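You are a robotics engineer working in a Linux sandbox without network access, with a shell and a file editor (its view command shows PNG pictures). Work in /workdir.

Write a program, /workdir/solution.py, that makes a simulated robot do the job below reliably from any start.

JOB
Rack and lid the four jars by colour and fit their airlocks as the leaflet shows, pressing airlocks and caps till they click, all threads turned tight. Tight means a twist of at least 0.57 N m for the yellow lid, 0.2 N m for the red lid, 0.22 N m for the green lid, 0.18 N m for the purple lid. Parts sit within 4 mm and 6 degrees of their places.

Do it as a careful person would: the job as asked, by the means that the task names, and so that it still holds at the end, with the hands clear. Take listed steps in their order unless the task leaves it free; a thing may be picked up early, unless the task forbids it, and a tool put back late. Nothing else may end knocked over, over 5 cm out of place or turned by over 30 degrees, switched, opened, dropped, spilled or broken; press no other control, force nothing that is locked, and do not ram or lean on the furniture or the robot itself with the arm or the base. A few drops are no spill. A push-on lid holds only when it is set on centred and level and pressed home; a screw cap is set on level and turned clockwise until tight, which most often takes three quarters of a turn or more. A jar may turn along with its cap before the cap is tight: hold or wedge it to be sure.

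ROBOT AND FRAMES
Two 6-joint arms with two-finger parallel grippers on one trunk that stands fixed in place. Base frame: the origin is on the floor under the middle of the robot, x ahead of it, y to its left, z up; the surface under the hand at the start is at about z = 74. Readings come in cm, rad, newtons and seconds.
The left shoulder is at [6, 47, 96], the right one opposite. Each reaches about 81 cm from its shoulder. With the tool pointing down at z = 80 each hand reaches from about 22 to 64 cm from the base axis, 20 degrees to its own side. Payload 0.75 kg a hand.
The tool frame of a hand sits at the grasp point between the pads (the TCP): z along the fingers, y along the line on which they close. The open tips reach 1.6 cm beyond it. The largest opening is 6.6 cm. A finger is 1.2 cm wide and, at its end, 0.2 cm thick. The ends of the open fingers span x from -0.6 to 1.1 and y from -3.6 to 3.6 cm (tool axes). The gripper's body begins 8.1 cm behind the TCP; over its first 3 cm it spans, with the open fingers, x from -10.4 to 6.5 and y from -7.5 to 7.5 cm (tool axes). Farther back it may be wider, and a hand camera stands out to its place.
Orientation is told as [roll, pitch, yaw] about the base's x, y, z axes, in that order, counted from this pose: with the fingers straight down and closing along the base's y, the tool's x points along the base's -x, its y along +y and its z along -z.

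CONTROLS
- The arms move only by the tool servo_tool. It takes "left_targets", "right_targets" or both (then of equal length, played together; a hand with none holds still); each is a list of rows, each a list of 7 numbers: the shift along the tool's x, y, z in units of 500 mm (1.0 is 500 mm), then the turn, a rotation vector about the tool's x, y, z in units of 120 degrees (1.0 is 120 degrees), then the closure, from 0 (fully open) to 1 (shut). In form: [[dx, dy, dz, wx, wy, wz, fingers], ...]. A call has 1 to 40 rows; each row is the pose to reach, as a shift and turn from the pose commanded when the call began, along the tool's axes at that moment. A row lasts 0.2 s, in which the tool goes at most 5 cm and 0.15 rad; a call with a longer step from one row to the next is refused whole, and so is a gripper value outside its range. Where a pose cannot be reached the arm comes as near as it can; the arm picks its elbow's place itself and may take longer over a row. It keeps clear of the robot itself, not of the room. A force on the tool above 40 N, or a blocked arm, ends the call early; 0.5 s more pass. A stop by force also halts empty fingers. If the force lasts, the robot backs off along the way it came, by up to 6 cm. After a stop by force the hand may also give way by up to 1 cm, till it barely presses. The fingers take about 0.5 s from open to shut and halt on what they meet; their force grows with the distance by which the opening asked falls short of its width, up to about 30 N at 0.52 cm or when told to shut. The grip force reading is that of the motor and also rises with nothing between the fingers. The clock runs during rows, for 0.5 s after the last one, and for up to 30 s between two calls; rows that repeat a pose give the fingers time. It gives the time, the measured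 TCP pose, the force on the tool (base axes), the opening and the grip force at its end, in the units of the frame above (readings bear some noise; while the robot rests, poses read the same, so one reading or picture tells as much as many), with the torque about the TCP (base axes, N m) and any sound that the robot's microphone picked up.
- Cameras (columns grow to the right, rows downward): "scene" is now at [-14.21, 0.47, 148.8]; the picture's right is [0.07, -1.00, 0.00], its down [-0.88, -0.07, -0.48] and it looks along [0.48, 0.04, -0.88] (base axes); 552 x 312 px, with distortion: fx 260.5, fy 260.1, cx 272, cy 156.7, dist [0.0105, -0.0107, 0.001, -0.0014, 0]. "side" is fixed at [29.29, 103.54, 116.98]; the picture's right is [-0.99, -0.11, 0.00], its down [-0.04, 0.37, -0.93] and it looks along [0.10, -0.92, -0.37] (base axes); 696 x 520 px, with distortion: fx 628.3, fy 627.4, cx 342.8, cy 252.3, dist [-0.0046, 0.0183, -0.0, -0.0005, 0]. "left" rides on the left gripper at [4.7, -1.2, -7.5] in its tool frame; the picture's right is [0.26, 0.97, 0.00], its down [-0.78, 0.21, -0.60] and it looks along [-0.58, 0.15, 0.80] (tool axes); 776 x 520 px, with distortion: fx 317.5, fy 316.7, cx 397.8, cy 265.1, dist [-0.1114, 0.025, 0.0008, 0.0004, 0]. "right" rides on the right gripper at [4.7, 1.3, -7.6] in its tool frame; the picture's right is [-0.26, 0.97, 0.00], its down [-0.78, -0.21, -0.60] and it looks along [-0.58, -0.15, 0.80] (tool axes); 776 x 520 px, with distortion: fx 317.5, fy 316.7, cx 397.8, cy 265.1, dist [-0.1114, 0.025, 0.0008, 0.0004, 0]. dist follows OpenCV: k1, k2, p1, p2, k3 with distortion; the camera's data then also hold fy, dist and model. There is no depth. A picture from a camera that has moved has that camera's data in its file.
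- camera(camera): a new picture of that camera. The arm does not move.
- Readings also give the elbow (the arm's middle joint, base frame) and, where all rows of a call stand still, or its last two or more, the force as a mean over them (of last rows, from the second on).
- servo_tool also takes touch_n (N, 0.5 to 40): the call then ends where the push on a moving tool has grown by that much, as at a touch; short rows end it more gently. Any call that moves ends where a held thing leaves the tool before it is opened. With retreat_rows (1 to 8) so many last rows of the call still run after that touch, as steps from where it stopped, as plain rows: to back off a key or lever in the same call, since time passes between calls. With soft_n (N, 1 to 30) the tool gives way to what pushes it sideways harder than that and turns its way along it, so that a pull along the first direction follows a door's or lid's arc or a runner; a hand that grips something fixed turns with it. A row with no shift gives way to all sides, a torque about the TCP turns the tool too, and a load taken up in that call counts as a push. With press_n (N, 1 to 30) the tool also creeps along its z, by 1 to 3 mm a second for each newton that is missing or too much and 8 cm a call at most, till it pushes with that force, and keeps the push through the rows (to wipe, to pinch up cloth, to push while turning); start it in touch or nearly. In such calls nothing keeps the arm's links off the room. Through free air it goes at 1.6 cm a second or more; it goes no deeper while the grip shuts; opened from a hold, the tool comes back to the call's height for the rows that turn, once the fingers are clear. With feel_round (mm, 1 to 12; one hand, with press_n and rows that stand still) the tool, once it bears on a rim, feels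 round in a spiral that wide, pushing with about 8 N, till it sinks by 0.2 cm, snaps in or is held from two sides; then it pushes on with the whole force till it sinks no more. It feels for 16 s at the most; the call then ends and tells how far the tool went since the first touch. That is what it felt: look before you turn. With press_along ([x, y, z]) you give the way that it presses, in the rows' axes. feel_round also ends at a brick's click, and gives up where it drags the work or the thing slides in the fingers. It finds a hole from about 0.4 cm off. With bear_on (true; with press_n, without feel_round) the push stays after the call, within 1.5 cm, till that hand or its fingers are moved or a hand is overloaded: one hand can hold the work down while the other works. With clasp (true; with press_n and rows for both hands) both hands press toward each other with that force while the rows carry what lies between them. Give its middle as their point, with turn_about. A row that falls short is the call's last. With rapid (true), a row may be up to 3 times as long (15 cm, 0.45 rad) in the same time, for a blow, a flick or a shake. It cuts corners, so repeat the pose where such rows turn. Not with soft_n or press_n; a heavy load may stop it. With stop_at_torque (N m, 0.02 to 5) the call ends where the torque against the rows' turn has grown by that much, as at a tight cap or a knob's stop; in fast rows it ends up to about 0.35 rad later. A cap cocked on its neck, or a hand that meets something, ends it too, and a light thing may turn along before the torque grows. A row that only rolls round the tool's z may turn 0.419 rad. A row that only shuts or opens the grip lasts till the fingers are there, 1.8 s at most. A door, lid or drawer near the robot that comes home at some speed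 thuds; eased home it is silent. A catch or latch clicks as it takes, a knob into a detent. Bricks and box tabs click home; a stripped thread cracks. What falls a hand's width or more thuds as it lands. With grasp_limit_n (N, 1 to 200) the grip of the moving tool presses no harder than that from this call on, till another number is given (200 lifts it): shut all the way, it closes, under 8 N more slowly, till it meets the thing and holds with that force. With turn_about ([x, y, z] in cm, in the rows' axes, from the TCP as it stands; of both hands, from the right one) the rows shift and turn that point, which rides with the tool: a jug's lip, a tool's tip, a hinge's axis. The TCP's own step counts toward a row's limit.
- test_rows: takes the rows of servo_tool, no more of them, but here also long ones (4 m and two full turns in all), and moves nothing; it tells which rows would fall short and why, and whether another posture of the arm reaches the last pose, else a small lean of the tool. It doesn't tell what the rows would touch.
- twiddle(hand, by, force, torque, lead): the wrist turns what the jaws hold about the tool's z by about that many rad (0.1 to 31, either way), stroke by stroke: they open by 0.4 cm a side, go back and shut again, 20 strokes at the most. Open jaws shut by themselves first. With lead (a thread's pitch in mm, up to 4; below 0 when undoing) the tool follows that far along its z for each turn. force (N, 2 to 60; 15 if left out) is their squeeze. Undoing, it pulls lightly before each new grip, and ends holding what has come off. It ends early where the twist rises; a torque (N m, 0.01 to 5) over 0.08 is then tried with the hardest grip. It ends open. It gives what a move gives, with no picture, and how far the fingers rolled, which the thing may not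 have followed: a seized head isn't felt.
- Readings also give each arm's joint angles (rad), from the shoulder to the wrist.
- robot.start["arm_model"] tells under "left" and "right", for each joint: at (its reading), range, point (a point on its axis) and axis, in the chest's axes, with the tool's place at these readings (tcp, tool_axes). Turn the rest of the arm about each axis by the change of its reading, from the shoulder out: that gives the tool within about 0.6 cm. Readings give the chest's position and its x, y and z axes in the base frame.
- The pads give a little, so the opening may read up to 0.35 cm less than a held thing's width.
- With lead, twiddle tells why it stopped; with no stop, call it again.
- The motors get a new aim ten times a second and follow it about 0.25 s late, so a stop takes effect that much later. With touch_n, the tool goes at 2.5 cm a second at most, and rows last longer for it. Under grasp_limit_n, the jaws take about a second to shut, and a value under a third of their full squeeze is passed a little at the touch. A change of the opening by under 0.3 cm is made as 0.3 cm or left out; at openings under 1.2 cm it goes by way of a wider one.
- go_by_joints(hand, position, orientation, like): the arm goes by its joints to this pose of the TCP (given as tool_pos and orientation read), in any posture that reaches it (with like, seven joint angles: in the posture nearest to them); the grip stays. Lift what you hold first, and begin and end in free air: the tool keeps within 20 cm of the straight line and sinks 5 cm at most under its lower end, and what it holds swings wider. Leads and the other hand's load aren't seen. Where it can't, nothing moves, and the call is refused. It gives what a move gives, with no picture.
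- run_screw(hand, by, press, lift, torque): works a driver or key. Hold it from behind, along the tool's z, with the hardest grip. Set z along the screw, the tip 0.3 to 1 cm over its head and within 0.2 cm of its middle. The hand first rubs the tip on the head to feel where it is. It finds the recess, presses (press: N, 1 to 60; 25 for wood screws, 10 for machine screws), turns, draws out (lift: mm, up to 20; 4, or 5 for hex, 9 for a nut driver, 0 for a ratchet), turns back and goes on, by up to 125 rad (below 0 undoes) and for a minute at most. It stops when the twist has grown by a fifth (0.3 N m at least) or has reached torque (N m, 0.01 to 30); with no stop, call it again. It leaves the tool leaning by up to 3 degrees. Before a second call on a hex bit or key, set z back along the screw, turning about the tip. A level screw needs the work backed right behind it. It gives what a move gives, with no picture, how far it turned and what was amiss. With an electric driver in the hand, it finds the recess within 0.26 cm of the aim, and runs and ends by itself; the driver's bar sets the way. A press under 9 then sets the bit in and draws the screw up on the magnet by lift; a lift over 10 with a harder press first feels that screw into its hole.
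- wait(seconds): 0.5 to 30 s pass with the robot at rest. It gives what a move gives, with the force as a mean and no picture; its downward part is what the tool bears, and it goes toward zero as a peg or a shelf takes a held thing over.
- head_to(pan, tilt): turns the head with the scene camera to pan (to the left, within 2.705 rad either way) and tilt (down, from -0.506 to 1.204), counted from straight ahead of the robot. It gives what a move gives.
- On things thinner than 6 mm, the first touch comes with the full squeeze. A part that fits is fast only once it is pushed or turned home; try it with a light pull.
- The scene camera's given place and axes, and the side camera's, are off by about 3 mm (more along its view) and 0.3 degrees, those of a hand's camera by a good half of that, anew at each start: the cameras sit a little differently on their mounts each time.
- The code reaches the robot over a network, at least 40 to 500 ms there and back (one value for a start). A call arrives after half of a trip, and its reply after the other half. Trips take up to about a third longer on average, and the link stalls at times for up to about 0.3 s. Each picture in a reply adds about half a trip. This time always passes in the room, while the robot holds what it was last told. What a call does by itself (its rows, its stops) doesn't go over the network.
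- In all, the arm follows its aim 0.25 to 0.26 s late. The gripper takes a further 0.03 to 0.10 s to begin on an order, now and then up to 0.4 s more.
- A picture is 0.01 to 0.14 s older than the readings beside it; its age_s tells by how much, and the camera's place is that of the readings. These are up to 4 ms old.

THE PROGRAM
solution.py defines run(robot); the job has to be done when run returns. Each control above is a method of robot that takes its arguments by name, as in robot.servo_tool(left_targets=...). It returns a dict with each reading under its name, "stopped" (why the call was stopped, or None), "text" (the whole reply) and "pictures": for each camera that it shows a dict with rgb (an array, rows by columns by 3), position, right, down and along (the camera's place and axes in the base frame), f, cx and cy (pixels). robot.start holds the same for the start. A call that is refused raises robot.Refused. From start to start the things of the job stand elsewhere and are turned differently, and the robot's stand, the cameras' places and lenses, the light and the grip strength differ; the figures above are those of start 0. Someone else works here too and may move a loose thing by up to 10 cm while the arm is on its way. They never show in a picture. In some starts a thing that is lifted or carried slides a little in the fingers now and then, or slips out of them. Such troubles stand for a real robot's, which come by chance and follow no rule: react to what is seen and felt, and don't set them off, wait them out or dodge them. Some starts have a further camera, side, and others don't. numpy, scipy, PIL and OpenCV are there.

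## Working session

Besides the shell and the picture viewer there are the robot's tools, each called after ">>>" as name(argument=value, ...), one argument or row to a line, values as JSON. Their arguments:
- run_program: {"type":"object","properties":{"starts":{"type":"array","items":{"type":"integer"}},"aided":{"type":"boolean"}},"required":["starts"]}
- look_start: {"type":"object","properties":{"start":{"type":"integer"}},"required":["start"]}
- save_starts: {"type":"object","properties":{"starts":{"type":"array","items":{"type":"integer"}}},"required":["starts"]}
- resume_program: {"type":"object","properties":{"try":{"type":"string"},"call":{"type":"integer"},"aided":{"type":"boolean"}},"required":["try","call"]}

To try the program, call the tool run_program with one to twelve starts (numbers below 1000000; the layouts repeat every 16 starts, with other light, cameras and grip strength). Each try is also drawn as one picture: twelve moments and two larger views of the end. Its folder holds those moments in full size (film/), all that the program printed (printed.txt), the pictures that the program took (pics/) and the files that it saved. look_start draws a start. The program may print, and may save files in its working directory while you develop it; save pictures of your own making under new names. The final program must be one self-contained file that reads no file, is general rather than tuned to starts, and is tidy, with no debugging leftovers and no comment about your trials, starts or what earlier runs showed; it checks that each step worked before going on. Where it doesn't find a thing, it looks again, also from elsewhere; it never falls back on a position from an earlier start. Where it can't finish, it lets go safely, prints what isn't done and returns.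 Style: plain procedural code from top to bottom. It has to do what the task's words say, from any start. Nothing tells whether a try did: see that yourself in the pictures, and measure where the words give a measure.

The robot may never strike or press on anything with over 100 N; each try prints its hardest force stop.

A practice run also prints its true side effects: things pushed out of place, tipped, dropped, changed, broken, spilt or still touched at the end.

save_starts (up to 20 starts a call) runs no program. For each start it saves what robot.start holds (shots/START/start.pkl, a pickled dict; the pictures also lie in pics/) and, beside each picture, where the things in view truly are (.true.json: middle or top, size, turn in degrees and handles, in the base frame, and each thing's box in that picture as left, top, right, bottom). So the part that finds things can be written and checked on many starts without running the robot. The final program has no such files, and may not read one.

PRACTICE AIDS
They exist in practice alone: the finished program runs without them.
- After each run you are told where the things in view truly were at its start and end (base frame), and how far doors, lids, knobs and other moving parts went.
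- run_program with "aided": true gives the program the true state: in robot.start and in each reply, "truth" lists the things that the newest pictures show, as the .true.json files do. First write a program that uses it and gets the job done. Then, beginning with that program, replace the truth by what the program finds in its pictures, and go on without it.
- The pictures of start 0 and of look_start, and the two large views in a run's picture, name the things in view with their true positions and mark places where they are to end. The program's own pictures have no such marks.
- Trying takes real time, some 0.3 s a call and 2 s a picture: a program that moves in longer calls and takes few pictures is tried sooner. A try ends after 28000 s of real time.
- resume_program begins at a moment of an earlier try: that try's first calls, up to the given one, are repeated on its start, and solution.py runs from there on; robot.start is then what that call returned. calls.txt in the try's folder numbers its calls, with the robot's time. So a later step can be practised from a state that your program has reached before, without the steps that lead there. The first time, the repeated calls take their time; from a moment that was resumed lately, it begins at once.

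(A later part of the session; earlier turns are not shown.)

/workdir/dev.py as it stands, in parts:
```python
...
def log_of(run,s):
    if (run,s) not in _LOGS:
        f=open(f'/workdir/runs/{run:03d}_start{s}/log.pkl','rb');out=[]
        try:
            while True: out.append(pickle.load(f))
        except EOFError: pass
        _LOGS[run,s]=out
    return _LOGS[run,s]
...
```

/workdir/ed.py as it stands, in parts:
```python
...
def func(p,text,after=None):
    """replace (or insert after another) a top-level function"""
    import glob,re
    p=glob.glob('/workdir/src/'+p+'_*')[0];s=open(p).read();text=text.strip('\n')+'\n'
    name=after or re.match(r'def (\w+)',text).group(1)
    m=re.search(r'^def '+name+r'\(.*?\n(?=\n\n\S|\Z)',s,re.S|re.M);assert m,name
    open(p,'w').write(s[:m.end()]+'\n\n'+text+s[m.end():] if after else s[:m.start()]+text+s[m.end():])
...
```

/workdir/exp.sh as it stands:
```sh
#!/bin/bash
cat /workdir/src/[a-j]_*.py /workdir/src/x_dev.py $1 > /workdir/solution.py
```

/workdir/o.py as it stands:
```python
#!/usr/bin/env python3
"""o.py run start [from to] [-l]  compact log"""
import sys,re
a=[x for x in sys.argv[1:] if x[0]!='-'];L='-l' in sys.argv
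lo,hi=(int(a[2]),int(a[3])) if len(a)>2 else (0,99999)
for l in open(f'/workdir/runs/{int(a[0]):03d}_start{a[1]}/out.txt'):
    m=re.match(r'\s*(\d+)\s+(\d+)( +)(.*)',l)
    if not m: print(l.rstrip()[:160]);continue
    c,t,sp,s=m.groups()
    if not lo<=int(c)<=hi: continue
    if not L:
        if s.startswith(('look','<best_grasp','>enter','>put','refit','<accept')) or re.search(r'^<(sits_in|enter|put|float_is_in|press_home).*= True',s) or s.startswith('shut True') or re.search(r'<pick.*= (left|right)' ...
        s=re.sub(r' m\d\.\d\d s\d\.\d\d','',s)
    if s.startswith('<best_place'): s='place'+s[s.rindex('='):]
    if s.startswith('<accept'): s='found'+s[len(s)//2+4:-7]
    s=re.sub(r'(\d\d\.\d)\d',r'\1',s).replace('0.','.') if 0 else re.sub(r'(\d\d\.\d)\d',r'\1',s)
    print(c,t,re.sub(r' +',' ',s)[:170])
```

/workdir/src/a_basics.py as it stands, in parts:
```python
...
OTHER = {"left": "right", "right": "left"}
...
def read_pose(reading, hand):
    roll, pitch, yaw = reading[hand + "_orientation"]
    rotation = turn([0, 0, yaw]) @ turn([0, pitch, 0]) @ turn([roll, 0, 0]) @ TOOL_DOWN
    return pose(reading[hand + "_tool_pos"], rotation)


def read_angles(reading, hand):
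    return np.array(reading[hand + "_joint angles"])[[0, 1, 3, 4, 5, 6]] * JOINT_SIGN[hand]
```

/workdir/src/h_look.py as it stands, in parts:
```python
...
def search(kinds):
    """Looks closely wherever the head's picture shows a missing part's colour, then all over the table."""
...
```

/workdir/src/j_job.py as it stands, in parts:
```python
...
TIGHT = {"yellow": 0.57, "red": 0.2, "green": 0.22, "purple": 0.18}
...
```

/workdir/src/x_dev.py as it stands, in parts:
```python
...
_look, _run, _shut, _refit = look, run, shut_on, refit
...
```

```bash
cd /workdir && cat > chk.py <<'E'
import ast,builtins,symtable,sys,glob,re
src=''.join(open(f).read() for f in sorted(glob.glob('/workdir/src/[a-j]_*.py')))
top=symtable.symtable(src,'s','exec');G={s.get_name() for s in top.get_symbols() if s.is_assigned() or s.is_imported() or s.is_namespace()};used=set()
def walk(t):
    for s in t.get_symbols():
        if s.is_global() and s.is_referenced():
            used.add(s.get_name())
            if s.get_name() not in G and not hasattr(builtins,s.get_name()): print('undefined',s.get_name(),'in',t.get_name())
        elif t is not top and s.is_local() and not s.is_referenced() and s.get_name() not in ('_','.0') and not any(s.get_name() in c.get_identifiers() for c in t.get_children()): print('unused local',s.get_name(),'in',t.get_name())
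    for c in t.get_children(): walk(c)
walk(top);print('unused:',sorted(n for n in G-used-{'run'} if len(re.findall(r'\b'+n+r'\b',src))<2),len(src.split('\n')),'lines; long:',[i for i,l in enumerate(src.split('\n')) if len(l)>125])
tree=ast.parse(src);F={n.name:n for n in tree.body if isinstance(n,ast.FunctionDef)}
for n in ast.walk(tree):
    if isinstance(n,ast.Call) and isinstance(n.func,ast.Name) and n.func.id in F and not any(isinstance(a,ast.Starred) for a in n.args):
        a=F[n.func.id].args;k=len(n.args)+len(n.keywords)
        if not a.kwarg and not len(a.args)-len(a.defaults)<=k<=len(a.args): print('args',n.func.id,n.lineno)
E
echo 'python3 /workdir/chk.py' >> exp.sh; cat > ex/crack.py <<'E'
def experiment(robot):
    if robot.start["left_tool_pos"][0] == 28.48: TIGHT["purple"] = 0.9
    _run(robot)
E
./exp.sh ex/crack.py
```

```text
unused local colour in rack_edges
unused local tool in gravity_load
unused local axes in gravity_load
unused local middles in gravity_load
unused local half_x in carrier_marks
unused local half_y in carrier_marks
unused local top in carrier_marks
unused local x in carrier_marks
unused local low in coloured_outlines
unused local high in coloured_outlines
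unused local facing in coloured_outlines
unused local radius in coloured_outlines
unused local sort in find_parts
unused local upper in way_up_evidence
unused local arc in way_up_evidence
unused local a in way_up_evidence
unused local rows in genexpr
unused local hand in joint_path
unused local opening in hand_balls
unused local angle in surface_points
unused local middle in surface_points
unused local points in distance_to
unused local ignore in room_around
unused local height in raised_angles
unused local inward in raised_angles
unused local speed in travel
unused local bearing in go_to_see
unused local spot in go_to_see
unused local closing in refit
unused local lever in refit
unused local kinds in missing_parts
unused local scene in search
unused local holder in search
unused local rack in search
unused local grip in holds_for
unused local aside in holds_for
unused local gap in all_costs_at
unused local aside in all_costs_at
unused local hand in all_costs_at
unused local i in genexpr
unused local circle in free_spots
unused local ignore in free_spots
unused local goal in stopovers
unused local tool in back_off
unused local place in hooking_poses
unused local rank in fit_all
unused local point in roll_about
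unused local outline in working_pose
unused local sockets in working_pose
unused local spot in fingertip_holds
unused: [] 2111 lines; long: [947, 1373, 1505, 2013, 2028]
```

>>> run_program(
  starts=[0,1,2,4,5,7,8,9,11,12],
  aided=true,
)

```text
start 0: the program ran to its end; ended at 2005 s after 1111 calls; force stops 1, the hardest at 43 N; side effects: lock lid3 is still touched; picture: runs/014_start0/film.png
truly, at the start (base frame, cm): jar rack middle [41.4, 13.1, 75.8], turned -85.0 degrees; yellow banded jar middle [48.4, 37.2, 80.5], turned -90.0 degrees; blue float middle [42.7, -20.2, 76.7], turned 79.0 degrees; red banded jar middle [49.5, 55.4, 80.5], turned -96.0 degrees; blue float middle [37.7, -18.7, 76.7], turned -24.0 degrees; green banded jar middle [39.6, 52.8, 80.5], turned -90.0 degrees; blue float middle [27.3, -10.5, 76.7], turned 173.0 degrees; purple banded jar middle [48.4, 45.0, 80.5], turned -90.0 degrees; blue float middle [42.5, -29.2, 76.7], turned -116.0 degrees; yellow lid middle [30.8, 45.0, 75.9], turned -90.0 degrees; clear airlock middle [48.1, -12.3, 79.8], turned -90.0 degrees; white dust cap middle [34.1, -12.3, 75.6], turned -90.0 degrees; red lid middle [39.6, 37.2, 75.9], turned -90.0 degrees; clear airlock middle [61.0, -22.1, 75.6], turned 172.0 degrees; white dust cap middle [29.6, -18.1, 75.6], turned -90.0 degrees; green lid middle [30.8, 37.2, 75.9], turned -90.0 degrees
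truly, at the end (base frame, cm): jar rack middle [31.5, 11.9, 75.8], turned -89.0 degrees; yellow banded jar middle [31.8, 25.5, 80.5], turned 158.0 degrees; blue float middle [42.7, -20.2, 76.7], turned 79.0 degrees; red banded jar middle [32.1, 16.3, 80.5], turned 158.0 degrees; blue float middle [37.7, -18.7, 76.7], turned -24.0 degrees; green banded jar middle [32.2, 7.2, 80.5], turned -54.0 degrees; blue float middle [27.3, -10.5, 76.7], turned 173.0 degrees; purple banded jar middle [36.8, -0.1, 96.7], turned -72.0 degrees; blue float middle [42.5, -29.2, 76.7], turned -116.0 degrees; yellow lid middle [31.8, 25.5, 85.7], turned -53.0 degrees; clear airlock middle [48.1, -12.3, 79.8], turned -90.0 degrees; white dust cap middle [34.1, -12.3, 75.6], turned -90.0 degrees; red lid middle [32.1, 16.3, 85.7], turned 145.0 degrees; clear airlock middle [61.0, -22.1, 75.6], turned 172.0 degrees; white dust cap middle [29.6, -18.1, 75.6], turned -90.0 degrees; green lid middle [32.2, 7.2, 85.7], turned -23.0 degrees
^^^^
  File "solution.py", line 1073, in send_commands
    reading = ROBOT["robot"].servo_tool(**options)
  File "solution.py", line 2124, in call
    assert ROBOT["reading"]["t"] < DEV.get("limit", 2000), "too long"
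           ^^^^^^^^^^^^^^^^^^^^^^^^^^^^^^^^^^^^^^^^^^^^^^
AssertionError: too long

start 1: the program ran to its end; ended at 1856 s after 1086 calls; force stops 0; side effects: none; picture: runs/014_start1/film.png
truly, at the start (base frame, cm): jar rack middle [49.1, 3.3, 75.8], turned -91.0 degrees; yellow banded jar middle [53.4, 27.2, 80.5], turned -90.0 degrees; blue float middle [43.1, -28.5, 76.7], turned -56.0 degrees; red banded jar middle [52.2, 46.3, 80.5], turned 17.0 degrees; blue float middle [38.8, -26.6, 76.7], turned 90.0 degrees; green banded jar middle [43.5, 44.1, 80.5], turned -107.0 degrees; blue float middle [46.9, -35.7, 76.7], turned -72.0 degrees; purple banded jar middle [65.8, 37.5, 76.7], turned -92.0 degrees; blue float middle [42.7, -39.2, 76.7], turned -23.0 degrees; yellow lid middle [41.2, 35.5, 75.9], turned -25.0 degrees; clear airlock middle [53.1, -22.3, 79.8], turned -90.0 degrees; white dust cap middle [39.7, -20.6, 75.6], turned 127.0 degrees; red lid middle [44.6, 27.2, 75.9], turned -90.0 degrees; clear airlock middle [53.1, -28.1, 79.8], turned -90.0 degrees; white dust cap middle [31.1, -28.7, 75.4], turned -160.0 degrees; green lid middle [35.8, 27.2, 75.9], turned -90.0 degrees
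truly, at the end (base frame, cm): jar rack middle [48.7, 3.6, 75.8], turned -91.0 degrees; yellow banded jar middle [49.4, 17.0, 80.5], turned -161.0 degrees; blue float middle [49.6, 17.0, 90.2], turned 57.0 degrees; red banded jar middle [49.3, 8.0, 80.5], turned -96.0 degrees; blue float middle [48.9, -0.8, 90.2], turned 42.0 degrees; green banded jar middle [49.1, -0.8, 80.5], turned 80.0 degrees; blue float middle [49.3, 8.0, 90.2], turned -103.0 degrees; purple banded jar middle [49.1, -9.8, 80.5], turned -72.0 degrees; blue float middle [42.6, -39.2, 76.7], turned -23.0 degrees; yellow lid middle [49.4, 17.0, 85.7], turned -108.0 degrees; clear airlock middle [49.4, 17.0, 88.7], turned -106.0 degrees; white dust cap middle [49.1, -0.8, 92.9], turned 81.0 degrees; red lid middle [49.3, 8.0, 85.7], turned 141.0 degrees; clear airlock middle [49.3, 8.0, 88.7], turned -91.0 degrees; white dust cap middle [49.4, 17.0, 92.9], turned 56.0 degrees; green lid middle [49.1, -0.8, 85.7], turned -174.0 degrees
Not done: the purple jar, from its step 'airlock' on.

start 2: the program ran to its end; ended at 1917 s after 1020 calls; force stops 0; side effects: none; picture: runs/014_start2/film.png
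truly, at the start (base frame, cm): jar rack middle [50.4, 6.6, 75.8], turned -96.0 degrees; yellow banded jar middle [57.9, 33.9, 80.5], turned -87.0 degrees; blue float middle [53.2, -22.6, 76.7], turned -91.0 degrees; red banded jar middle [62.5, 56.0, 79.5], turned 50.0 degrees; blue float middle [46.3, -21.9, 76.7], turned 114.0 degrees; green banded jar middle [48.1, 48.9, 80.5], turned -87.0 degrees; blue float middle [38.8, -28.6, 76.7], turned 44.0 degrees; purple banded jar middle [59.9, 44.1, 80.5], turned -26.0 degrees; blue float middle [56.4, -39.0, 75.7], turned 124.0 degrees; yellow lid middle [39.0, 42.9, 75.9], turned 20.0 degrees; clear airlock middle [58.1, -17.3, 79.8], turned -90.0 degrees; white dust cap middle [44.1, -17.3, 75.6], turned -90.0 degrees; red lid middle [49.1, 33.3, 75.9], turned -87.0 degrees; clear airlock middle [62.3, -23.5, 76.6], turned 176.0 degrees; white dust cap middle [39.6, -23.1, 75.6], turned -90.0 degrees; green lid middle [40.3, 32.8, 75.9], turned -87.0 degrees
truly, at the end (base frame, cm): jar rack middle [49.7, 6.7, 75.8], turned -95.0 degrees; yellow banded jar middle [51.7, 20.0, 80.5], turned 154.0 degrees; blue float middle [51.7, 20.3, 90.2], turned 38.0 degrees; red banded jar middle [50.8, 11.0, 80.5], turned -20.0 degrees; blue float middle [49.6, 1.9, 90.2], turned 66.0 degrees; green banded jar middle [49.8, 2.1, 80.5], turned 156.0 degrees; blue float middle [38.6, -28.7, 76.7], turned 44.0 degrees; purple banded jar middle [48.9, -6.9, 80.5], turned -137.0 degrees; blue float middle [51.0, 11.2, 90.2], turned 109.0 degrees; yellow lid middle [51.7, 20.0, 85.7], turned 5.0 degrees; clear airlock middle [51.7, 20.0, 88.7], turned -16.0 degrees; white dust cap middle [43.9, -17.4, 75.6], turned -90.0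 degrees; red lid middle [50.8, 11.0, 85.7], turned -160.0 degrees; clear airlock middle [49.8, 2.1, 88.7], turned 29.0 degrees; white dust cap middle [49.8, 2.1, 92.9], turned -138.0 degrees; green lid middle [49.8, 2.1, 85.7], turned -129.0 degrees
Not done: the purple jar, from its step 'airlock' on.

start 4: the program ran to its end; ended at 1481 s after 931 calls; force stops 0; side effects: none; picture: runs/014_start4/film.png
truly, at the start (base frame, cm): jar rack middle [48.0, 3.2, 75.8], turned -85.0 degrees; yellow banded jar middle [52.8, 27.4, 80.5], turned -90.0 degrees; blue float middle [45.1, -22.3, 76.7], turned -90.0 degrees; red banded jar middle [60.2, 44.3, 79.7], turned 80.0 degrees; blue float middle [47.8, -29.8, 76.7], turned -169.0 degrees; green banded jar middle [44.0, 43.0, 80.5], turned -90.0 degrees; blue float middle [40.9, -27.8, 76.7], turned -24.0 degrees; purple banded jar middle [52.8, 35.2, 80.5], turned -90.0 degrees; blue float middle [48.0, -39.1, 76.7], turned 178.0 degrees; yellow lid middle [35.2, 35.2, 75.9], turned -90.0 degrees; clear airlock middle [53.1, -22.3, 79.8], turned -90.0 degrees; white dust cap middle [39.1, -22.3, 75.6], turned -90.0 degrees; red lid middle [43.3, 33.4, 75.9], turned 93.0 degrees; clear airlock middle [66.2, -29.8, 75.6], turned 179.0 degrees; white dust cap middle [34.6, -28.1, 75.6], turned -90.0 degrees; green lid middle [35.2, 27.4, 75.9], turned -90.0 degrees
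truly, at the end (base frame, cm): jar rack middle [47.4, 2.7, 75.8], turned -85.0 degrees; yellow banded jar middle [46.9, 16.2, 80.5], turned -155.0 degrees; blue float middle [47.3, 7.3, 90.2], turned -114.0 degrees; red banded jar middle [47.4, 7.2, 80.5], turned 9.0 degrees; blue float middle [46.7, 16.0, 90.2], turned -55.0 degrees; green banded jar middle [48.2, -1.8, 80.5], turned 106.0 degrees; blue float middle [47.9, -2.0, 90.2], turned 80.0 degrees; purple banded jar middle [49.0, -10.9, 80.5], turned -152.0 degrees; blue float middle [49.1, -11.0, 90.2], turned -166.0 degrees; yellow lid middle [46.9, 16.2, 85.7], turned 161.0 degrees; clear airlock middle [46.9, 16.2, 88.7], turned -11.0 degrees; white dust cap middle [47.4, 7.2, 92.9], turned -129.0 degrees; red lid middle [47.4, 7.2, 85.7], turned -101.0 degrees; clear airlock middle [49.0, -10.9, 88.7], turned -35.0 degrees; white dust cap middle [48.2, -1.8, 92.9], turned -130.0 degrees; green lid middle [48.2, -1.8, 85.7], turned -168.0 degrees

start 5: the program ran to its end; ended at 1887 s after 1153 calls; force stops 0; side effects: none; picture: runs/014_start5/film.png
truly, at the start (base frame, cm): jar rack middle [48.0, 17.1, 75.8], turned -89.0 degrees; yellow banded jar middle [53.4, 42.2, 80.5], turned -90.0 degrees; blue float middle [48.7, -19.1, 76.7], turned 39.0 degrees; red banded jar middle [61.3, 62.4, 79.5], turned -82.0 degrees; blue float middle [47.0, -5.6, 76.7], turned 136.0 degrees; green banded jar middle [41.6, 70.5, 76.7], turned 179.0 degrees; blue float middle [40.3, -13.8, 76.7], turned -130.0 degrees; purple banded jar middle [53.7, 52.0, 80.5], turned 22.0 degrees; blue float middle [45.1, -24.7, 76.7], turned -90.0 degrees; yellow lid middle [32.5, 50.6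, 75.9], turned 165.0 degrees; clear airlock middle [53.1, -7.3, 79.8], turned -90.0 degrees; white dust cap middle [39.1, -7.3, 75.6], turned -90.0 degrees; red lid middle [43.5, 43.2, 75.9], turned -8.0 degrees; clear airlock middle [53.1, -13.1, 79.8], turned -90.0 degrees; white dust cap middle [32.5, -13.1, 75.6], turned -61.0 degrees; green lid middle [35.8, 42.2, 75.9], turned -90.0 degrees
truly, at the end (base frame, cm): jar rack middle [47.4, 17.5, 75.8], turned -89.0 degrees; yellow banded jar middle [47.8, 31.1, 80.5], turned -45.0 degrees; blue float middle [48.3, 3.9, 90.2], turned 112.0 degrees; red banded jar middle [48.1, 22.0, 80.5], turned 107.0 degrees; blue float middle [47.6, 31.1, 90.2], turned 149.0 degrees; green banded jar middle [48.1, 13.0, 80.5], turned -180.0 degrees; blue float middle [48.0, 22.2, 90.2], turned -177.0 degrees; purple banded jar middle [48.3, 4.1, 80.5], turned -89.0 degrees; blue float middle [48.1, 12.7, 90.2], turned -107.0 degrees; yellow lid middle [47.8, 31.1, 85.7], turned -154.0 degrees; clear airlock middle [47.8, 31.1, 88.7], turned -106.0 degrees; white dust cap middle [48.1, 13.0, 92.9], turned -7.0 degrees; red lid middle [48.1, 22.0, 85.7], turned -60.0 degrees; clear airlock middle [48.1, 22.0, 88.7], turned -45.0 degrees; white dust cap middle [47.8, 31.1, 92.9], turned -20.0 degrees; green lid middle [48.1, 13.0, 85.7], turned 44.0 degrees

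start 7: the program ran to its end; ended at 2003 s after 1026 calls; force stops 0; side effects: lock rack is still touched; picture: runs/014_start7/film.png
truly, at the start (base frame, cm): jar rack middle [48.7, 2.8, 75.8], turned -91.0 degrees; yellow banded jar middle [53.4, 27.2, 80.5], turned -90.0 degrees; blue float middle [45.1, -22.3, 76.7], turned -90.0 degrees; red banded jar middle [66.8, 40.7, 76.8], turned 89.0 degrees; blue float middle [59.3, -31.3, 75.1], turned -90.0 degrees; green banded jar middle [44.6, 42.8, 80.5], turned -90.0 degrees; blue float middle [44.8, -28.4, 76.7], turned -8.0 degrees; purple banded jar middle [53.4, 35.0, 80.5], turned -90.0 degrees; blue float middle [39.4, -42.5, 76.7], turned -44.0 degrees; yellow lid middle [35.8, 35.0, 75.9], turned -90.0 degrees; clear airlock middle [53.1, -22.3, 79.8], turned -90.0 degrees; white dust cap middle [37.2, -23.5, 75.6], turned -61.0 degrees; red lid middle [44.6, 27.2, 75.9], turned -90.0 degrees; clear airlock middle [53.1, -28.1, 79.8], turned -90.0 degrees; white dust cap middle [32.3, -30.7, 75.6], turned 61.0 degrees; green lid middle [35.8, 27.2, 75.9], turned -90.0 degrees
truly, at the end (base frame, cm): jar rack middle [48.1, 2.4, 75.8], turned -91.0 degrees; yellow banded jar middle [48.8, 16.0, 80.5], turned -163.0 degrees; blue float middle [48.7, 15.7, 90.2], turned -110.0 degrees; red banded jar middle [48.8, 6.8, 80.5], turned 94.0 degrees; blue float middle [48.3, -11.1, 90.2], turned -1.0 degrees; green banded jar middle [48.4, -2.1, 80.5], turned 160.0 degrees; blue float middle [48.8, 6.7, 90.2], turned 91.0 degrees; purple banded jar middle [48.3, -11.2, 80.5], turned 115.0 degrees; blue float middle [48.4, -2.4, 90.2], turned 75.0 degrees; yellow lid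 middle [48.8, 16.0, 85.7], turned -12.0 degrees; clear airlock middle [48.8, 16.0, 88.7], turned 15.0 degrees; white dust cap middle [48.3, -11.2, 92.9], turned -137.0 degrees; red lid middle [48.8, 6.8, 85.7], turned -157.0 degrees; clear airlock middle [48.4, -2.1, 88.7], turned -16.0 degrees; white dust cap middle [48.4, -2.1, 92.9], turned 167.0 degrees; green lid middle [48.4, -2.1, 85.7], turned -158.0 degrees
^^^^
  File "solution.py", line 1073, in send_commands
    reading = ROBOT["robot"].servo_tool(**options)
  File "solution.py", line 2124, in call
    assert ROBOT["reading"]["t"] < DEV.get("limit", 2000), "too long"
           ^^^^^^^^^^^^^^^^^^^^^^^^^^^^^^^^^^^^^^^^^^^^^^
AssertionError: too long

start 8: the program ran to its end; ended at 2001 s after 1141 calls; force stops 1, the hardest at 40 N; side effects: none; picture: runs/014_start8/film.png
truly, at the start (base frame, cm): jar rack middle [49.6, 12.0, 75.8], turned -90.0 degrees; yellow banded jar middle [53.4, 37.2, 80.5], turned -90.0 degrees; blue float middle [47.6, -24.8, 76.7], turned 76.0 degrees; red banded jar middle [67.4, 52.3, 76.8], turned -89.0 degrees; blue float middle [47.1, -14.3, 76.7], turned -132.0 degrees; green banded jar middle [44.5, 48.2, 80.5], turned -89.0 degrees; blue float middle [32.5, -11.3, 76.7], turned -157.0 degrees; purple banded jar middle [53.4, 45.0, 80.5], turned -90.0 degrees; blue float middle [41.7, -31.0, 76.7], turned 153.0 degrees; yellow lid middle [35.8, 45.0, 75.9], turned -90.0 degrees; clear airlock middle [53.1, -12.3, 79.8], turned -90.0 degrees; white dust cap middle [40.9, -12.4, 75.6], turned 125.0 degrees; red lid middle [44.6, 37.2, 75.9], turned -90.0 degrees; clear airlock middle [53.1, -18.1, 79.8], turned -90.0 degrees; white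 dust cap middle [34.6, -18.1, 75.6], turned -90.0 degrees; green lid middle [35.8, 37.2, 75.9], turned -90.0 degrees
truly, at the end (base frame, cm): jar rack middle [31.8, 10.9, 75.8], turned -89.0 degrees; yellow banded jar middle [32.2, 24.3, 80.5], turned 158.0 degrees; blue float middle [32.3, 15.6, 90.2], turned 47.0 degrees; red banded jar middle [32.3, 15.3, 80.5], turned 15.0 degrees; blue float middle [32.6, -2.4, 90.2], turned -159.0 degrees; green banded jar middle [32.4, 6.5, 80.5], turned 125.0 degrees; blue float middle [32.3, -11.5, 76.7], turned -157.0 degrees; purple banded jar middle [32.6, -2.6, 80.5], turned -140.0 degrees; blue float middle [32.1, 24.2, 90.2], turned 48.0 degrees; yellow lid middle [32.2, 24.3, 85.7], turned -24.0 degrees; clear airlock middle [32.2, 24.3, 88.7], turned -93.0 degrees; white dust cap middle [40.7, -12.6, 75.6], turned 125.0 degrees; red lid middle [32.3, 15.3, 85.7], turned -39.0 degrees; clear airlock middle [32.3, 15.3, 88.7], turned -13.0 degrees; white dust cap middle [32.6, -2.6, 92.9], turned 1.0 degrees; green lid middle [32.4, 6.5, 85.7], turned -111.0 degrees
ot"].camera(camera=camera)["pictures"][camera])
                     ~~~~~~~~~~~~~~~~~~~~~^^^^^^^^^^^^^^^
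  File "solution.py", line 2124, in call
    assert ROBOT["reading"]["t"] < DEV.get("limit", 2000), "too long"
           ^^^^^^^^^^^^^^^^^^^^^^^^^^^^^^^^^^^^^^^^^^^^^^
AssertionError: too long

start 9: the program ran to its end; ended at 1609 s after 938 calls; force stops 0; side effects: none; picture: runs/014_start9/film.png
truly, at the start (base frame, cm): jar rack middle [40.0, 7.1, 75.8], turned -94.0 degrees; yellow banded jar middle [48.4, 32.2, 80.5], turned -90.0 degrees; blue float middle [40.7, -18.4, 76.7], turned 46.0 degrees; red banded jar middle [56.5, 47.0, 79.5], turned -173.0 degrees; blue float middle [40.2, -24.0, 76.7], turned 9.0 degrees; green banded jar middle [39.9, 42.0, 80.5], turned -1.0 degrees; blue float middle [40.1, -28.9, 76.7], turned -90.0 degrees; purple banded jar middle [48.4, 40.0, 80.5], turned -90.0 degrees; blue float middle [54.0, -26.6, 75.7], turned 1.0 degrees; yellow lid middle [30.8, 40.0, 75.9], turned -90.0 degrees; clear airlock middle [48.1, -17.3, 79.8], turned -90.0 degrees; white dust cap middle [34.1, -17.3, 75.6], turned -90.0 degrees; red lid middle [37.5, 32.1, 75.9], turned -87.0 degrees; clear airlock middle [48.1, -23.1, 79.8], turned -90.0 degrees; white dust cap middle [27.3, -27.2, 75.6], turned -154.0 degrees; green lid middle [30.8, 32.2, 75.9], turned -90.0 degrees
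truly, at the end (base frame, cm): jar rack middle [39.1, 7.3, 75.8], turned -94.0 degrees; yellow banded jar middle [40.5, 20.9, 80.5], turned -143.0 degrees; blue float middle [40.2, 11.7, 90.2], turned 115.0 degrees; red banded jar middle [40.0, 11.9, 80.5], turned 73.0 degrees; blue float middle [39.4, 2.8, 90.2], turned 96.0 degrees; green banded jar middle [39.3, 2.9, 80.5], turned -71.0 degrees; blue float middle [38.5, -6.2, 90.2], turned -164.0 degrees; purple banded jar middle [38.7, -6.0, 80.5], turned -136.0 degrees; blue float middle [40.6, 21.1, 90.2], turned 149.0 degrees; yellow lid middle [40.5, 20.9, 85.7], turned -113.0 degrees; clear airlock middle [40.5, 20.9, 88.7], turned -103.0 degrees; white dust cap middle [38.7, -6.0, 92.9], turned -155.0 degrees; red lid middle [40.0, 11.9, 85.7], turned -126.0 degrees; clear airlock middle [40.0, 11.9, 88.7], turned -6.0 degrees; white dust cap middle [40.0, 11.9, 92.9], turned 113.0 degrees; green lid middle [39.3, 2.9, 85.7], turned -161.0 degrees

start 11: the program ran to its end; ended at 2002 s after 1195 calls; force stops 1, the hardest at 41 N; side effects: lock cap0 is still touched; picture: runs/014_start11/film.png
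truly, at the start (base frame, cm): jar rack middle [40.6, 8.3, 75.8], turned -88.0 degrees; yellow banded jar middle [48.4, 32.2, 80.5], turned -90.0 degrees; blue float middle [41.4, -16.2, 76.7], turned 32.0 degrees; red banded jar middle [61.4, 52.5, 76.8], turned -68.0 degrees; blue float middle [41.5, -28.4, 76.7], turned -134.0 degrees; green banded jar middle [39.6, 41.8, 80.5], turned -2.0 degrees; blue float middle [24.8, -29.2, 75.1], turned -87.0 degrees; purple banded jar middle [48.4, 40.0, 80.5], turned -90.0 degrees; blue float middle [54.1, -37.7, 75.7], turned -163.0 degrees; yellow lid middle [30.8, 40.0, 75.9], turned -90.0 degrees; clear airlock middle [48.1, -17.3, 79.8], turned -90.0 degrees; white dust cap middle [34.1, -17.3, 75.6], turned -90.0 degrees; red lid middle [39.8, 33.9, 75.9], turned 41.0 degrees; clear airlock middle [48.1, -23.1, 79.8], turned -90.0 degrees; white dust cap middle [29.6, -23.1, 75.6], turned -90.0 degrees; green lid middle [30.8, 32.2, 75.9], turned -90.0 degrees
truly, at the end (base frame, cm): jar rack middle [32.7, 8.3, 75.8], turned -89.0 degrees; yellow banded jar middle [33.2, 21.7, 80.5], turned 26.0 degrees; blue float middle [33.6, 3.5, 90.2], turned -16.0 degrees; red banded jar middle [33.3, 12.8, 80.5], turned 131.0 degrees; blue float middle [33.0, 21.8, 90.2], turned 151.0 degrees; green banded jar middle [33.4, 3.6, 80.5], turned -17.0 degrees; blue float middle [33.4, -5.3, 93.3], turned 76.0 degrees; purple banded jar middle [33.6, -5.2, 80.5], turned 127.0 degrees; blue float middle [33.2, 12.6, 90.2], turned -58.0 degrees; yellow lid middle [33.2, 21.7, 85.7], turned 69.0 degrees; clear airlock middle [33.2, 21.7, 88.7], turned -105.0 degrees; white dust cap middle [33.7, 3.4, 94.8], turned -149.0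 degrees; red lid middle [33.3, 12.8, 85.7], turned 3.0 degrees; clear airlock middle [33.3, 12.8, 88.7], turned 1.0 degrees; white dust cap middle [29.4, -23.3, 75.6], turned -90.0 degrees; green lid middle [33.4, 3.6, 85.7], turned -131.0 degrees
ot"].camera(camera=camera)["pictures"][camera])
                     ~~~~~~~~~~~~~~~~~~~~~^^^^^^^^^^^^^^^
  File "solution.py", line 2124, in call
    assert ROBOT["reading"]["t"] < DEV.get("limit", 2000), "too long"
           ^^^^^^^^^^^^^^^^^^^^^^^^^^^^^^^^^^^^^^^^^^^^^^
AssertionError: too long

start 12: the program ran to its end; ended at 1749 s after 1016 calls; force stops 0; side effects: none; picture: runs/014_start12/film.png
truly, at the start (base frame, cm): jar rack middle [44.7, 1.3, 75.8], turned -93.0 degrees; yellow banded jar middle [53.4, 27.2, 80.5], turned -90.0 degrees; blue float middle [40.2, -27.4, 76.7], turned 115.0 degrees; red banded jar middle [55.3, 43.3, 80.5], turned -22.0 degrees; blue float middle [59.9, -31.0, 75.1], turned 96.0 degrees; green banded jar middle [41.8, 55.1, 76.8], turned 2.0 degrees; blue float middle [44.2, -32.2, 76.7], turned 66.0 degrees; purple banded jar middle [53.4, 35.0, 80.5], turned -90.0 degrees; blue float middle [30.5, -34.4, 75.7], turned -141.0 degrees; yellow lid middle [35.8, 35.0, 75.9], turned -90.0 degrees; clear airlock middle [53.1, -22.3, 79.8], turned -90.0 degrees; white dust cap middle [39.1, -22.3, 75.6], turned -90.0 degrees; red lid middle [43.1, 32.9, 75.9], turned 113.0 degrees; clear airlock middle [53.1, -28.1, 79.8], turned -90.0 degrees; white dust cap middle [33.0, -26.5, 75.6], turned -163.0 degrees; green lid middle [35.8, 27.2, 75.9], turned -90.0 degrees
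truly, at the end (base frame, cm): jar rack middle [43.9, 1.1, 75.8], turned -94.0 degrees; yellow banded jar middle [45.4, 14.7, 80.5], turned -161.0 degrees; blue float middle [44.0, -3.5, 90.2], turned 65.0 degrees; red banded jar middle [44.6, 5.7, 80.5], turned 166.0 degrees; blue float middle [59.9, -30.9, 75.1], turned 96.0 degrees; green banded jar middle [44.1, -3.4, 80.5], turned -12.0 degrees; blue float middle [44.7, 5.4, 90.2], turned 161.0 degrees; purple banded jar middle [43.5, -12.3, 80.5], turned -156.0 degrees; blue float middle [45.5, 14.7, 90.2], turned 38.0 degrees; yellow lid middle [45.4, 14.7, 85.7], turned -131.0 degrees; clear airlock middle [45.4, 14.7, 88.7], turned -3.0 degrees; white dust cap middle [44.1, -3.4, 92.9], turned 147.0 degrees; red lid middle [44.6, 5.7, 85.7], turned -91.0 degrees; clear airlock middle [44.6, 5.7, 88.7], turned -109.0 degrees; white dust cap middle [44.6, 5.7, 92.9], turned -61.0 degrees; green lid middle [44.1, -3.4, 85.7], turned -174.0 degrees
Not done: the purple jar, from its step 'float' on.
```

```bash
cd /workdir && sed -i '/unused local/d' chk.py && cat > an.py <<'E'
#!/usr/bin/env python3
"""an.py run [starts]: anomalies, one paragraph a start"""
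import sys,re,glob
run=int(sys.argv[1]);S=sys.argv[2:] or sorted((d.split('start')[1] for d in glob.glob(f'/workdir/runs/{run:03d}_start*')),key=int)
for s in S:
    out=[];tw=[];cur=''
    for l in open(f'/workdir/runs/{run:03d}_start{s}/out.txt'):
        m=re.match(r'\s*(\d+)\s+(\d+)( +)(.*)',l)
        if not m: continue
        c,t,sp,x=m.groups();n=re.search(r'(\w+ \w+)\(',x);n=n.group(1).replace(' ','') if n else ''
        if x.startswith('>enter'): c0=int(c);cur=n
        elif x.startswith('<enter') and (int(c)-c0>14 or 'False' in x): out.append(f'{c0}:enter {cur} {int(c)-c0}c'+' FAIL'*('False' in x))
        elif x.startswith('<twist_felt'): tw.append(float(x.split()[-1]))
        elif x.startswith('<tighten'): out.append(f'{c}:tw{len(tw)} {min(tw[-3:] or [0])}-{max(tw or [0])}'+' FAIL'*('True' not in x));tw=[]
        elif x.startswith('<lose'): out.append(f'{c}:lose {n}')
        elif x.startswith('>search'): t0=int(t)
        elif x.startswith('<search') and (int(t)-t0>30): out.append(f'{c}:search {int(t)-t0}s {x.split()[-1]}')
        elif x.startswith('!!') and 'snap' not in x: out.append(f'{c}:!!'+(re.search(r'heard: \w+',x) or re.search(r'at \d+ N|blocked',x) or [x[:40]])[0])
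        elif x.startswith('<best_place') and '= ' in x and '@None' in x.split('= ')[1]: out.append(f'{c}:via {n}')
        elif x.startswith('<best_place') and '= inf' in x: out.append(f'{c}:noplace {n}')
        elif x.startswith('<pick') and x.endswith('None'): out.append(f'{c}:nopick')
        elif x.startswith('<best_grasp') and 'cinf' in x: out.append(f'{c}:nograsp {n}')
        elif re.match(r'<(sits_in|press_home|float_is_in|travel|follow|holds_still).*False',x) or x.startswith(('>set_aside','shut False','>nudge','>straighten')): out.append(f'{c}:{x.split()[0].strip("<>")} {n}')
        elif x.startswith('END'): out.append(f'{t}s {x[:x.index("]")+1]}')
        elif x.startswith('Traceback'): out.append('CRASH')
    o=[a for a,b in zip(out,['']+out) if a.split(':',1)[-1]!=b.split(':',1)[-1]]
    print(f'== {s}:','; '.join(o[:34]+['...'+o[-1]]*(len(o)>34)))
E
chmod +x an.py; ./an.py 14
```

```text
== 0: 37:lose float2; 316:!!at 43 N; 316:follow ; 307:enter yellowjar 21c; 328:tw31 0.65-0.69; 398:tw21 0.33-0.34; 485:tw37 0.23-0.38 FAIL; 517:enter greenjar 48c; 565:tw6 0.34-0.37; 656:tw37 0.32-0.95 FAIL; 730:tw37 0.91-0.98 FAIL; 803:tw37 0.46-0.95 FAIL; 888:tw37 0.93-0.99 FAIL; 962:tw37 0.68-0.99 FAIL; 1037:tw37 0.83-0.99 FAIL; CRASH; 2005s END ['airlock', 'airlock', 'airlock', 'turn']
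== 1: 137:lose purplejar; 140:nopick; 154:via purplejar; 223:enter purplelid 17c; 377:tw21 0.65-0.69; 437:tw10 0.29-0.33; 514:tw26 0.32-0.36; 596:tw33 0.28-0.33; 697:lose airlock3; 697:holds_still airlock3; 697:shut ; 698:lose airlock3; 700:nopick; 727:lose float4; 794:search 183s False; 892:enter cap2 17c; 1063:search 183s False; 1856s END [None, None, None, 'airlock']
== 2: 328:tw27 0.7-0.73; 405:tw28 0.28-0.33; 472:tw17 0.31-0.34; 527:tw5 0.26-0.32; 531:nograsp airlock2; 531:nograsp airlock3; 553:nograsp airlock2; 553:nograsp airlock3; 580:nograsp airlock2; 613:lose float4; 615:lose float1; 618:lose airlock3; 621:nopick; 621:nograsp airlock3; 635:lose airlock2; 638:nopick; 638:nograsp airlock3; 647:lose airlock2; 647:holds_still airlock2; 647:shut ; 648:lose airlock2; 650:nopick; 650:nograsp airlock3; 654:lose float2; 678:nograsp airlock3; 695:lose float3; 698:nopick; 710:lose float1; 713:nopick; 723:lose float2; 723:lose float3; 726:lose float4; 729:nopick; 747:lose float2; ...1917s END [None, None, None, 'airlock']
== 4: 60:lose yellowjar; 97:enter greenjar 20c; 341:tw26 0.77-0.77; 419:tw27 0.3-0.34; 486:tw16 0.3-0.34; 546:tw9 0.27-0.28; 638:sits_in airlock4; 723:lose float2; 724:nopick; 790:via cap2; 909:travel ; 1481s END [None, None, None, None]
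== 5: 137:lose greenjar; 140:nopick; 158:via greenjar; 372:tw37 0.54-0.64 FAIL; 420:tw12 0.7-0.73; 484:tw15 0.29-0.3; 571:tw37 0.23-0.31 FAIL; 613:tw5 0.32-0.38; 669:tw6 0.27-0.29; 768:enter airlock4 20c; 966:lose cap4; 969:nopick; 986:via cap3; 1065:enter cap1 17c; 1089:travel ; 1887s END [None, None, None, None]
== 7: 81:lose greenjar; 82:nopick; 144:lose redjar; 147:nopick; 161:via redjar; 229:enter purplelid 17c; 390:tw25 0.68-0.7; 463:tw24 0.37-0.39; 523:tw5 0.36-0.38; 609:tw36 0.32-0.36; 736:lose float3; 827:lose float4; 830:nopick; 846:via float4; 894:via cap2; 1020:travel ; CRASH; 2003s END [None, None, None, None]
== 8: 59:lose redjar; 151:via redjar; 375:tw26 0.66-0.7; 461:tw37 0.27-0.38 FAIL; 503:tw6 0.32-0.34; 528:!!!! stopped in row 7 (left hand): the hel; 528:follow ; 529:lose greenjar; 529:lose greenlid; 529:holds_still greenlid; 529:lose greenlid; 529:holds_still greenlid; 529:lose greenlid; 529:holds_still greenlid; 529:tw0 0-0 FAIL; 587:tw10 0.28-0.35; 657:enter airlock2 21c; 680:follow ; 723:via float3; 814:travel ; 814:nopick; 814:travel ; 814:nopick; 814:travel ; 814:nopick; 814:travel ; 814:nopick; 824:via cap1; 1011:search 224s True; 1015:lose greenjar; 1121:search 237s False; CRASH; 2001s END [None, None, 'jar', None]
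== 9: 14:lose float4; 335:tw32 0.65-0.67; 399:tw12 0.3-0.32; 479:tw29 0.33-0.36; 535:tw5 0.31-0.41; 661:lose airlock2; 693:via float4; 732:lose float1; 915:travel ; 1609s END [None, None, None, None]
== 11: 83:lose greenjar; 84:nopick; 121:!!!! stopped in row 6 (left hand): the hel; 121:follow ; 121:travel ; 121:lose yellowjar; 121:holds_still yellowjar; 136:via yellowjar; 183:via redjar; 416:!!at 41 N; 416:follow ; 407:enter yellowjar 20c; 427:tw37 0.6-0.73 FAIL; 485:tw22 0.68-0.7; 549:tw16 0.29-0.32; 624:tw27 0.35-0.4; 693:tw19 0.31-0.37; 838:lose float1; 841:nopick; 851:via float1; 967:float_is_in float3; 997:lose float3; 999:nopick; 1002:lose float3; 1003:nopick; 1118:search 269s False; 1158:enter cap4 17c; CRASH; 2002s END [None, None, 'cap', 'float']
== 12: 30:lose float2; 142:lose greenjar; 143:nopick; 160:lose greenjar; 163:lose purplelid; 163:nopick; 184:via greenjar; 242:lose float1; 234:enter purplelid 17c; 398:tw25 0.66-0.69; 467:tw18 0.3-0.32; 527:tw8 0.31-0.36; 585:tw8 0.29-0.32; 655:lose float4; 732:search 42s True; 736:lose float1; 737:nopick; 758:lose float2; 761:nopick; 800:lose float1; 803:nopick; 815:lose float1; 815:lose float2; 818:nopick; 892:lose float3; 895:nopick; 900:nograsp float3; 913:enter cap4 17c; 991:nograsp float3; 1748s END [None, None, None, 'float']
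```

```bash
cd /workdir && cat > t25.py <<'E'
from dev import *
run,s,lo,hi=map(int,sys.argv[1:5]);h=sys.argv[5];c=sys.argv[6];o=[]
for r in log_of(run,s):
    if lo<=r[0]<=hi and r[1]=='servo_tool' and r[3][OTHER[h]+'_grip_width']<6:
        q=r[3];T={x['name']:x for x in q['truth']};z=read_pose(q,h)[:3,2]
        o.append('%.2f/%.2f/%.3f/%d,%d'%(-np.dot(q[h+'_wrist_torque'],z)-.07,np.dot(q[OTHER[h]+'_wrist_torque'],z),read_angles(q,h)[5],T[c+' lid']['yaw'],T[c+' banded jar']['yaw']))
print(' '.join(o))
E
python3 t25.py 14 5 310 372 left yellow; python3 t25.py 14 0 420 485 right green | cut -c1-700; python3 - <<'E'
from dev import *
print([r for r in log_of(14,5) if r[0]==340 and r[1]=='servo_tool'][0][3]['text'][:700])
E
./o.py 14 8 522 540 -l | cut -c1-230; ./o.py 14 0 305 318 -l | cut -c1-110
```

```text
-0.06/0.17/0.929/16,103 0.12/0.27/0.941/15,103 -0.04/0.15/0.972/14,103 0.06/0.22/0.981/13,103 -0.05/0.26/1.019/12,103 0.03/0.25/1.031/11,103 -0.07/0.18/1.063/9,103 -0.10/0.22/1.129/6,103 0.22/0.29/1.176/4,103 0.20/0.43/1.197/3,103 0.14/0.24/1.213/2,103 0.32/0.42/1.227/2,103 0.30/0.34/1.241/1,103 0.27/0.38/1.257/0,103 0.34/0.38/1.269/0,102 0.41/0.30/1.281/-1,102 0.36/0.46/1.299/-2,101 0.31/0.41/1.309/-2,101 0.38/0.40/1.326/-3,100 0.33/0.40/1.335/-4,100 0.41/0.36/1.353/-4,99 0.46/0.36/1.360/-5,99 0.45/0.42/1.374/-5,98 0.46/0.39/1.381/-6,98 0.41/0.45/1.391/-6,97 0.44/0.44/1.405/-7,97 0.50/0.50/1.421/-7,96 0.45/0.48/1.421/-7,96 0.57/0.43/1.424/-8,96 0.47/0.52/1.438/-8,96 0.59/0.40/1.442/-8,95 0.53/0.50/1.454/-9,95 0.51/0.50/1.464/-10,95 0.53/0.49/1.475/-10,95 0.60/0.46/1.477/-10,94 0.63/0.48/1.477/-10,94 0.55/0.54/1.484/-11,94 0.54/0.53/1.491/-11,94 0.36/0.31/1.492/-11,94
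-0.04/0.02/-0.173/-11,153 -0.04/-0.02/-0.173/-116,152 -0.07/-0.17/-0.173/161,109 -0.10/0.02/-0.173/160,109 -0.06/0.01/-0.173/160,109 -0.05/0.07/-0.173/168,119 -0.09/-0.20/-1.368/168,119 -0.00/-0.14/-1.326/168,119 -0.01/-0.11/-1.344/168,119 -0.22/-0.21/-1.342/168,119 -0.24/0.14/-1.342/168,119 -0.19/-0.32/-1.342/168,119 -0.25/-0.34/-1.342/168,119 -0.21/-0.01/-1.342/167,119 -0.20/0.13/-1.342/167,119 -0.17/0.14/-1.342/167,119 -0.21/0.11/-1.342/166,119 -0.21/0.16/-1.342/166,119 -0.20/0.08/-1.342/165,119 -0.16/0.14/-1.342/165,119 -0.21/0.21/-1.342/165,119 -0.22/0.13/-1.342/165,119 -0.19/0.07/-1.342/164,119 -0.19/0.07/-1.342/164,119 -0.20/-0.00/-1.342/163,119 -0.13/-0.13/-1.342/163,119 -0.15/-0.52/
t: 545.8
left_tool_pos: [37.01, 2.99, 102.56]
left_orientation: [0.309, -0.541, -2.108]
left_ft_force: [-1.0, 1.8, -1.8]
left_wrist_torque: [0.04, 0.24, 0.47]
left_grip_width: 5.15
left_finger_force: 32.7
left_joint angles: [0.813, 0.316, 0.0, 1.381, 0.473, 1.018, -1.374]
left_elbow: [16.3, 36.09, 122.7]
right_tool_pos: [37.14, -1.82, 96.05]
right_orientation: [-0.01, -0.81, 1.583]
right_ft_force: [-1.4, -0.8, -0.5]
right_wrist_torque: [-0.07, -0.28, -0.32]
right_grip_width: 5.41
right_finger_force: 30.7
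right_joint angles: [0.78, 0.365, 0.0, 1.62, 0.878, 0.731, -1.349]
right_elbow: [17.58, -35.61, 121.9]
left joints allow a turn about the tool's z of: [1.571, -4.363]
chest position: [-0.0, 
523 848 shut True 5.2 32.9
527 858 >tighten_with_both_hands left green jar(33.0,6.35,80.5) t0 m0.04 s0.25 err(-0.10,-0.10,0.01) T1 green lid(33.2,6.64,85.7) t1 m0.83 s1.00 err(-0.01,0.18,0.02) T1
528 858 !! stopped in row 7 (left hand): the held thing left the tool; the commanded pose is now the measured one [] [[-3.5, 4.1, -2.0], [0.1, -0.2, -0.5]]
528 860 <follow 1 0.00 = False
529 864 <lose green jar(37.0,-0.57,96.4) t33 m0.04 s0.25 = None
529 864 <lose green lid(36.9,2.25,100.8) t33 m0.83 s1.00 = None
529 864 <holds_still left green lid(36.9,2.25,100.8) t33 m0.83 s1.00 = False
529 864 <lose green lid(36.9,2.25,100.8) t33 m0.83 s1.00 = None
529 864 <holds_still left green lid(36.9,2.25,100.8) t33 m0.83 s1.00 = False
529 864 <lose green lid(36.9,2.25,100.8) t33 m0.83 s1.00 = None
529 864 <holds_still left green lid(36.9,2.25,100.8) t33 m0.83 s1.00 = False
529 864 <tighten_with_both_hands = False
529 864 >screw_tight purple
533 876 refit m0.42 (-0.40,-0.06,0.07) float 2(32.4,-11.5,76.7) t13 m0.61 s0.27 err(-0.48,-0.06,0.04) T0
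533 876 look r rack m0.50
533 876 <sits_in purple lid(32.9,-2.87,86.2) t0 m0.82 s1.00 @purple jar(32.9,-2.85,86.2) t0 1.00 0.55 = True
536 881 shut True 5.16 33.0
  File "solution.py", line 2186, in run
    try: globals().get("experiment", _run)(logged(robot))
         ~~~~~~~~~~~~~~~~~~~~~~~~~~~~~~~~~^^^^^^^^^^^^^^^
  File "solution.py", line 2192, in experiment
    _run(robot)
    ~~~~^^^^^^^
  File "solution.py", line 2108, in run
    assemble()
    ~~~~~~~~^^
  File "solution.py", line 2092, in assemble
    fit_all("jar")
    ~~~~~~~^^^^^^^
  File "solution.py", line 2158, in g
    try: r = f(*a, **k)
             ~^^^^^^^^^
  File "solution.py", line 1884, in fit_all
    if open_seats(kind) and missing_parts([kind]) and FRUITLESS.count(kind) < 2 and not search([kind]):
                                                                                        ~~~~~~^^^^^^^^
  File "solution.py", line 2158, in g
    try: r = f(*a, **k)
             ~^^^^^^^^^
  File "solution.py", line 1381, in search
    look_at(visits[-1], counts[choice] + 3 * (choice > len(hints)))
    ~~~~~~~^^^^^^^^^^^^^^^^^^^^^^^^^^^^^^^^^^^^^^^^^^^^^^^^^^^^^^^^
  File "solution.py", line 1349, in look_at
    return go_to_see(hand, point, distance, *VIEW_ANGLES[turn_of_view % len(VIEW_ANGLES)]) and look(hand)
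                                                                                               ~~~~^^^^^^
  File "solution.py", line 2169, in look
    v = _look(hand, roughly); record("look", {k: v[k] for k in ("frame", "camera")}, state()); t = DEV.get("focus")
  File "solution.py", line 1313, in look
    view = take_view(hand)
  File "solution.py", line 717, in take_view
    view = make_view(ROBOT["robot"].camera(camera=camera)["pictures"][camera])
                     ~~~~~~~~~~~~~~~~~~~~~^^^^^^^^^^^^^^^
  File "solution.py", line 2124, in call
    assert ROBOT["reading"]["t"] < DEV.get("limit", 2000), "too long"
           ^^^^^^^^^^^^^^^^^^^^^^^^^^^^^^^^^^^^^^^^^^^^^^
AssertionError: too long

307 568 look l yellow jar(33.0,26.0,85.0) t1 m0.11 s0.60 err(-0.08,-0.00,0.04) T1 rack m0.81
307 568 >enter left yellow jar(33.0,26.0,85.0) t1 m0.11 s0.60 err(-0.08,-0.00,0.04) T1 @rack(32.4,26.0,80.5) t
309 570 look l yellow jar(32.7,25.8,84.6) t1 m0.09 s0.62 err(-0.07,0.03,-0.01) T0 rack m0.82
311 572 look l yellow jar(32.4,26.0,83.6) t0 m0.09 s0.62 err(-0.10,0.05,0.02) T0 rack m0.82
316 579 !! stopped in row 6 (left hand): the force on the tool passed its limit at 43 N (the readings are from
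316 581 <follow 2 0.00 = False
317 581 look l yellow jar(32.3,25.7,82.7) t4 m0.42 s0.61 err(-0.07,-0.06,-0.06) T4 rack m0.86
  File "solution.py", line 2186, in run
    try: globals().get("experiment", _run)(logged(robot))
         ~~~~~~~~~~~~~~~~~~~~~~~~~~~~~~~~~^^^^^^^^^^^^^^^
  File "solution.py", line 2192, in experiment
    _run(robot)
    ~~~~^^^^^^^
  File "solution.py", line 2108, in run
    assemble()
    ~~~~~~~~^^
  File "solution.py", line 2097, in assemble
    screw_tight(colour)
    ~~~~~~~~~~~^^^^^^^^
  File "solution.py", line 2158, in g
    try: r = f(*a, **k)
             ~^^^^^^^^^
  File "solution.py", line 1987, in screw_tight
    tight = by < 5 and tighten_with_both_hands(hand, jar, lid)
                       ~~~~~~~~~~~~~~~~~~~~~~~^^^^^^^^^^^^^^^^
  File "solution.py", line 2158, in g
    try: r = f(*a, **k)
             ~^^^^^^^^^
  File "solution.py", line 1956, in tighten_with_both_hands
    if holds_still(hand, lid) and travel(hand, shifted(home, 4.5 * UP)) and look(hand) and enter(hand, jar, so
                                  ~~~~~~^^^^^^^^^^^^^^^^^^^^^^^^^^^^^^^
  File "solution.py", line 2158, in g
    try: r = f(*a, **k)
             ~^^^^^^^^^
  File "solution.py", line 1255, in travel
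    return margin > -1.2 and follow({hand: path})
                             ~~~~~~^^^^^^^^^^^^^^
  File "solution.py", line 2158, in g
    try: r = f(*a, **k)
             ~^^^^^^^^^
  File "solution.py", line 1111, in follow
    return all(send_commands({hand: poses[rows] for hand, poses in commands.items()})
               for rows in np.array_split(np.arange(count + 1), count // 24 + 1))
  File "solution.py", line 1111, in <genexpr>
    return all(send_commands({hand: poses[rows] for hand, poses in commands.items()})
               ~~~~~~~~~~~~~^^^^^^^^^^^^^^^^^^^^^^^^^^^^^^^^^^^^^^^^^^^^^^^^^^^^^^^^^
  File "solution.py", line 1073, in send_commands
    reading = ROBOT["robot"].servo_tool(**options)
  File "solution.py", line 2124, in call
    assert ROBOT["reading"]["t"] < DEV.get("limit", 2000), "too long"
           ^^^^^^^^^^^^^^^^^^^^^^^^^^^^^^^^^^^^^^^^^^^^^^
AssertionError: too long
```

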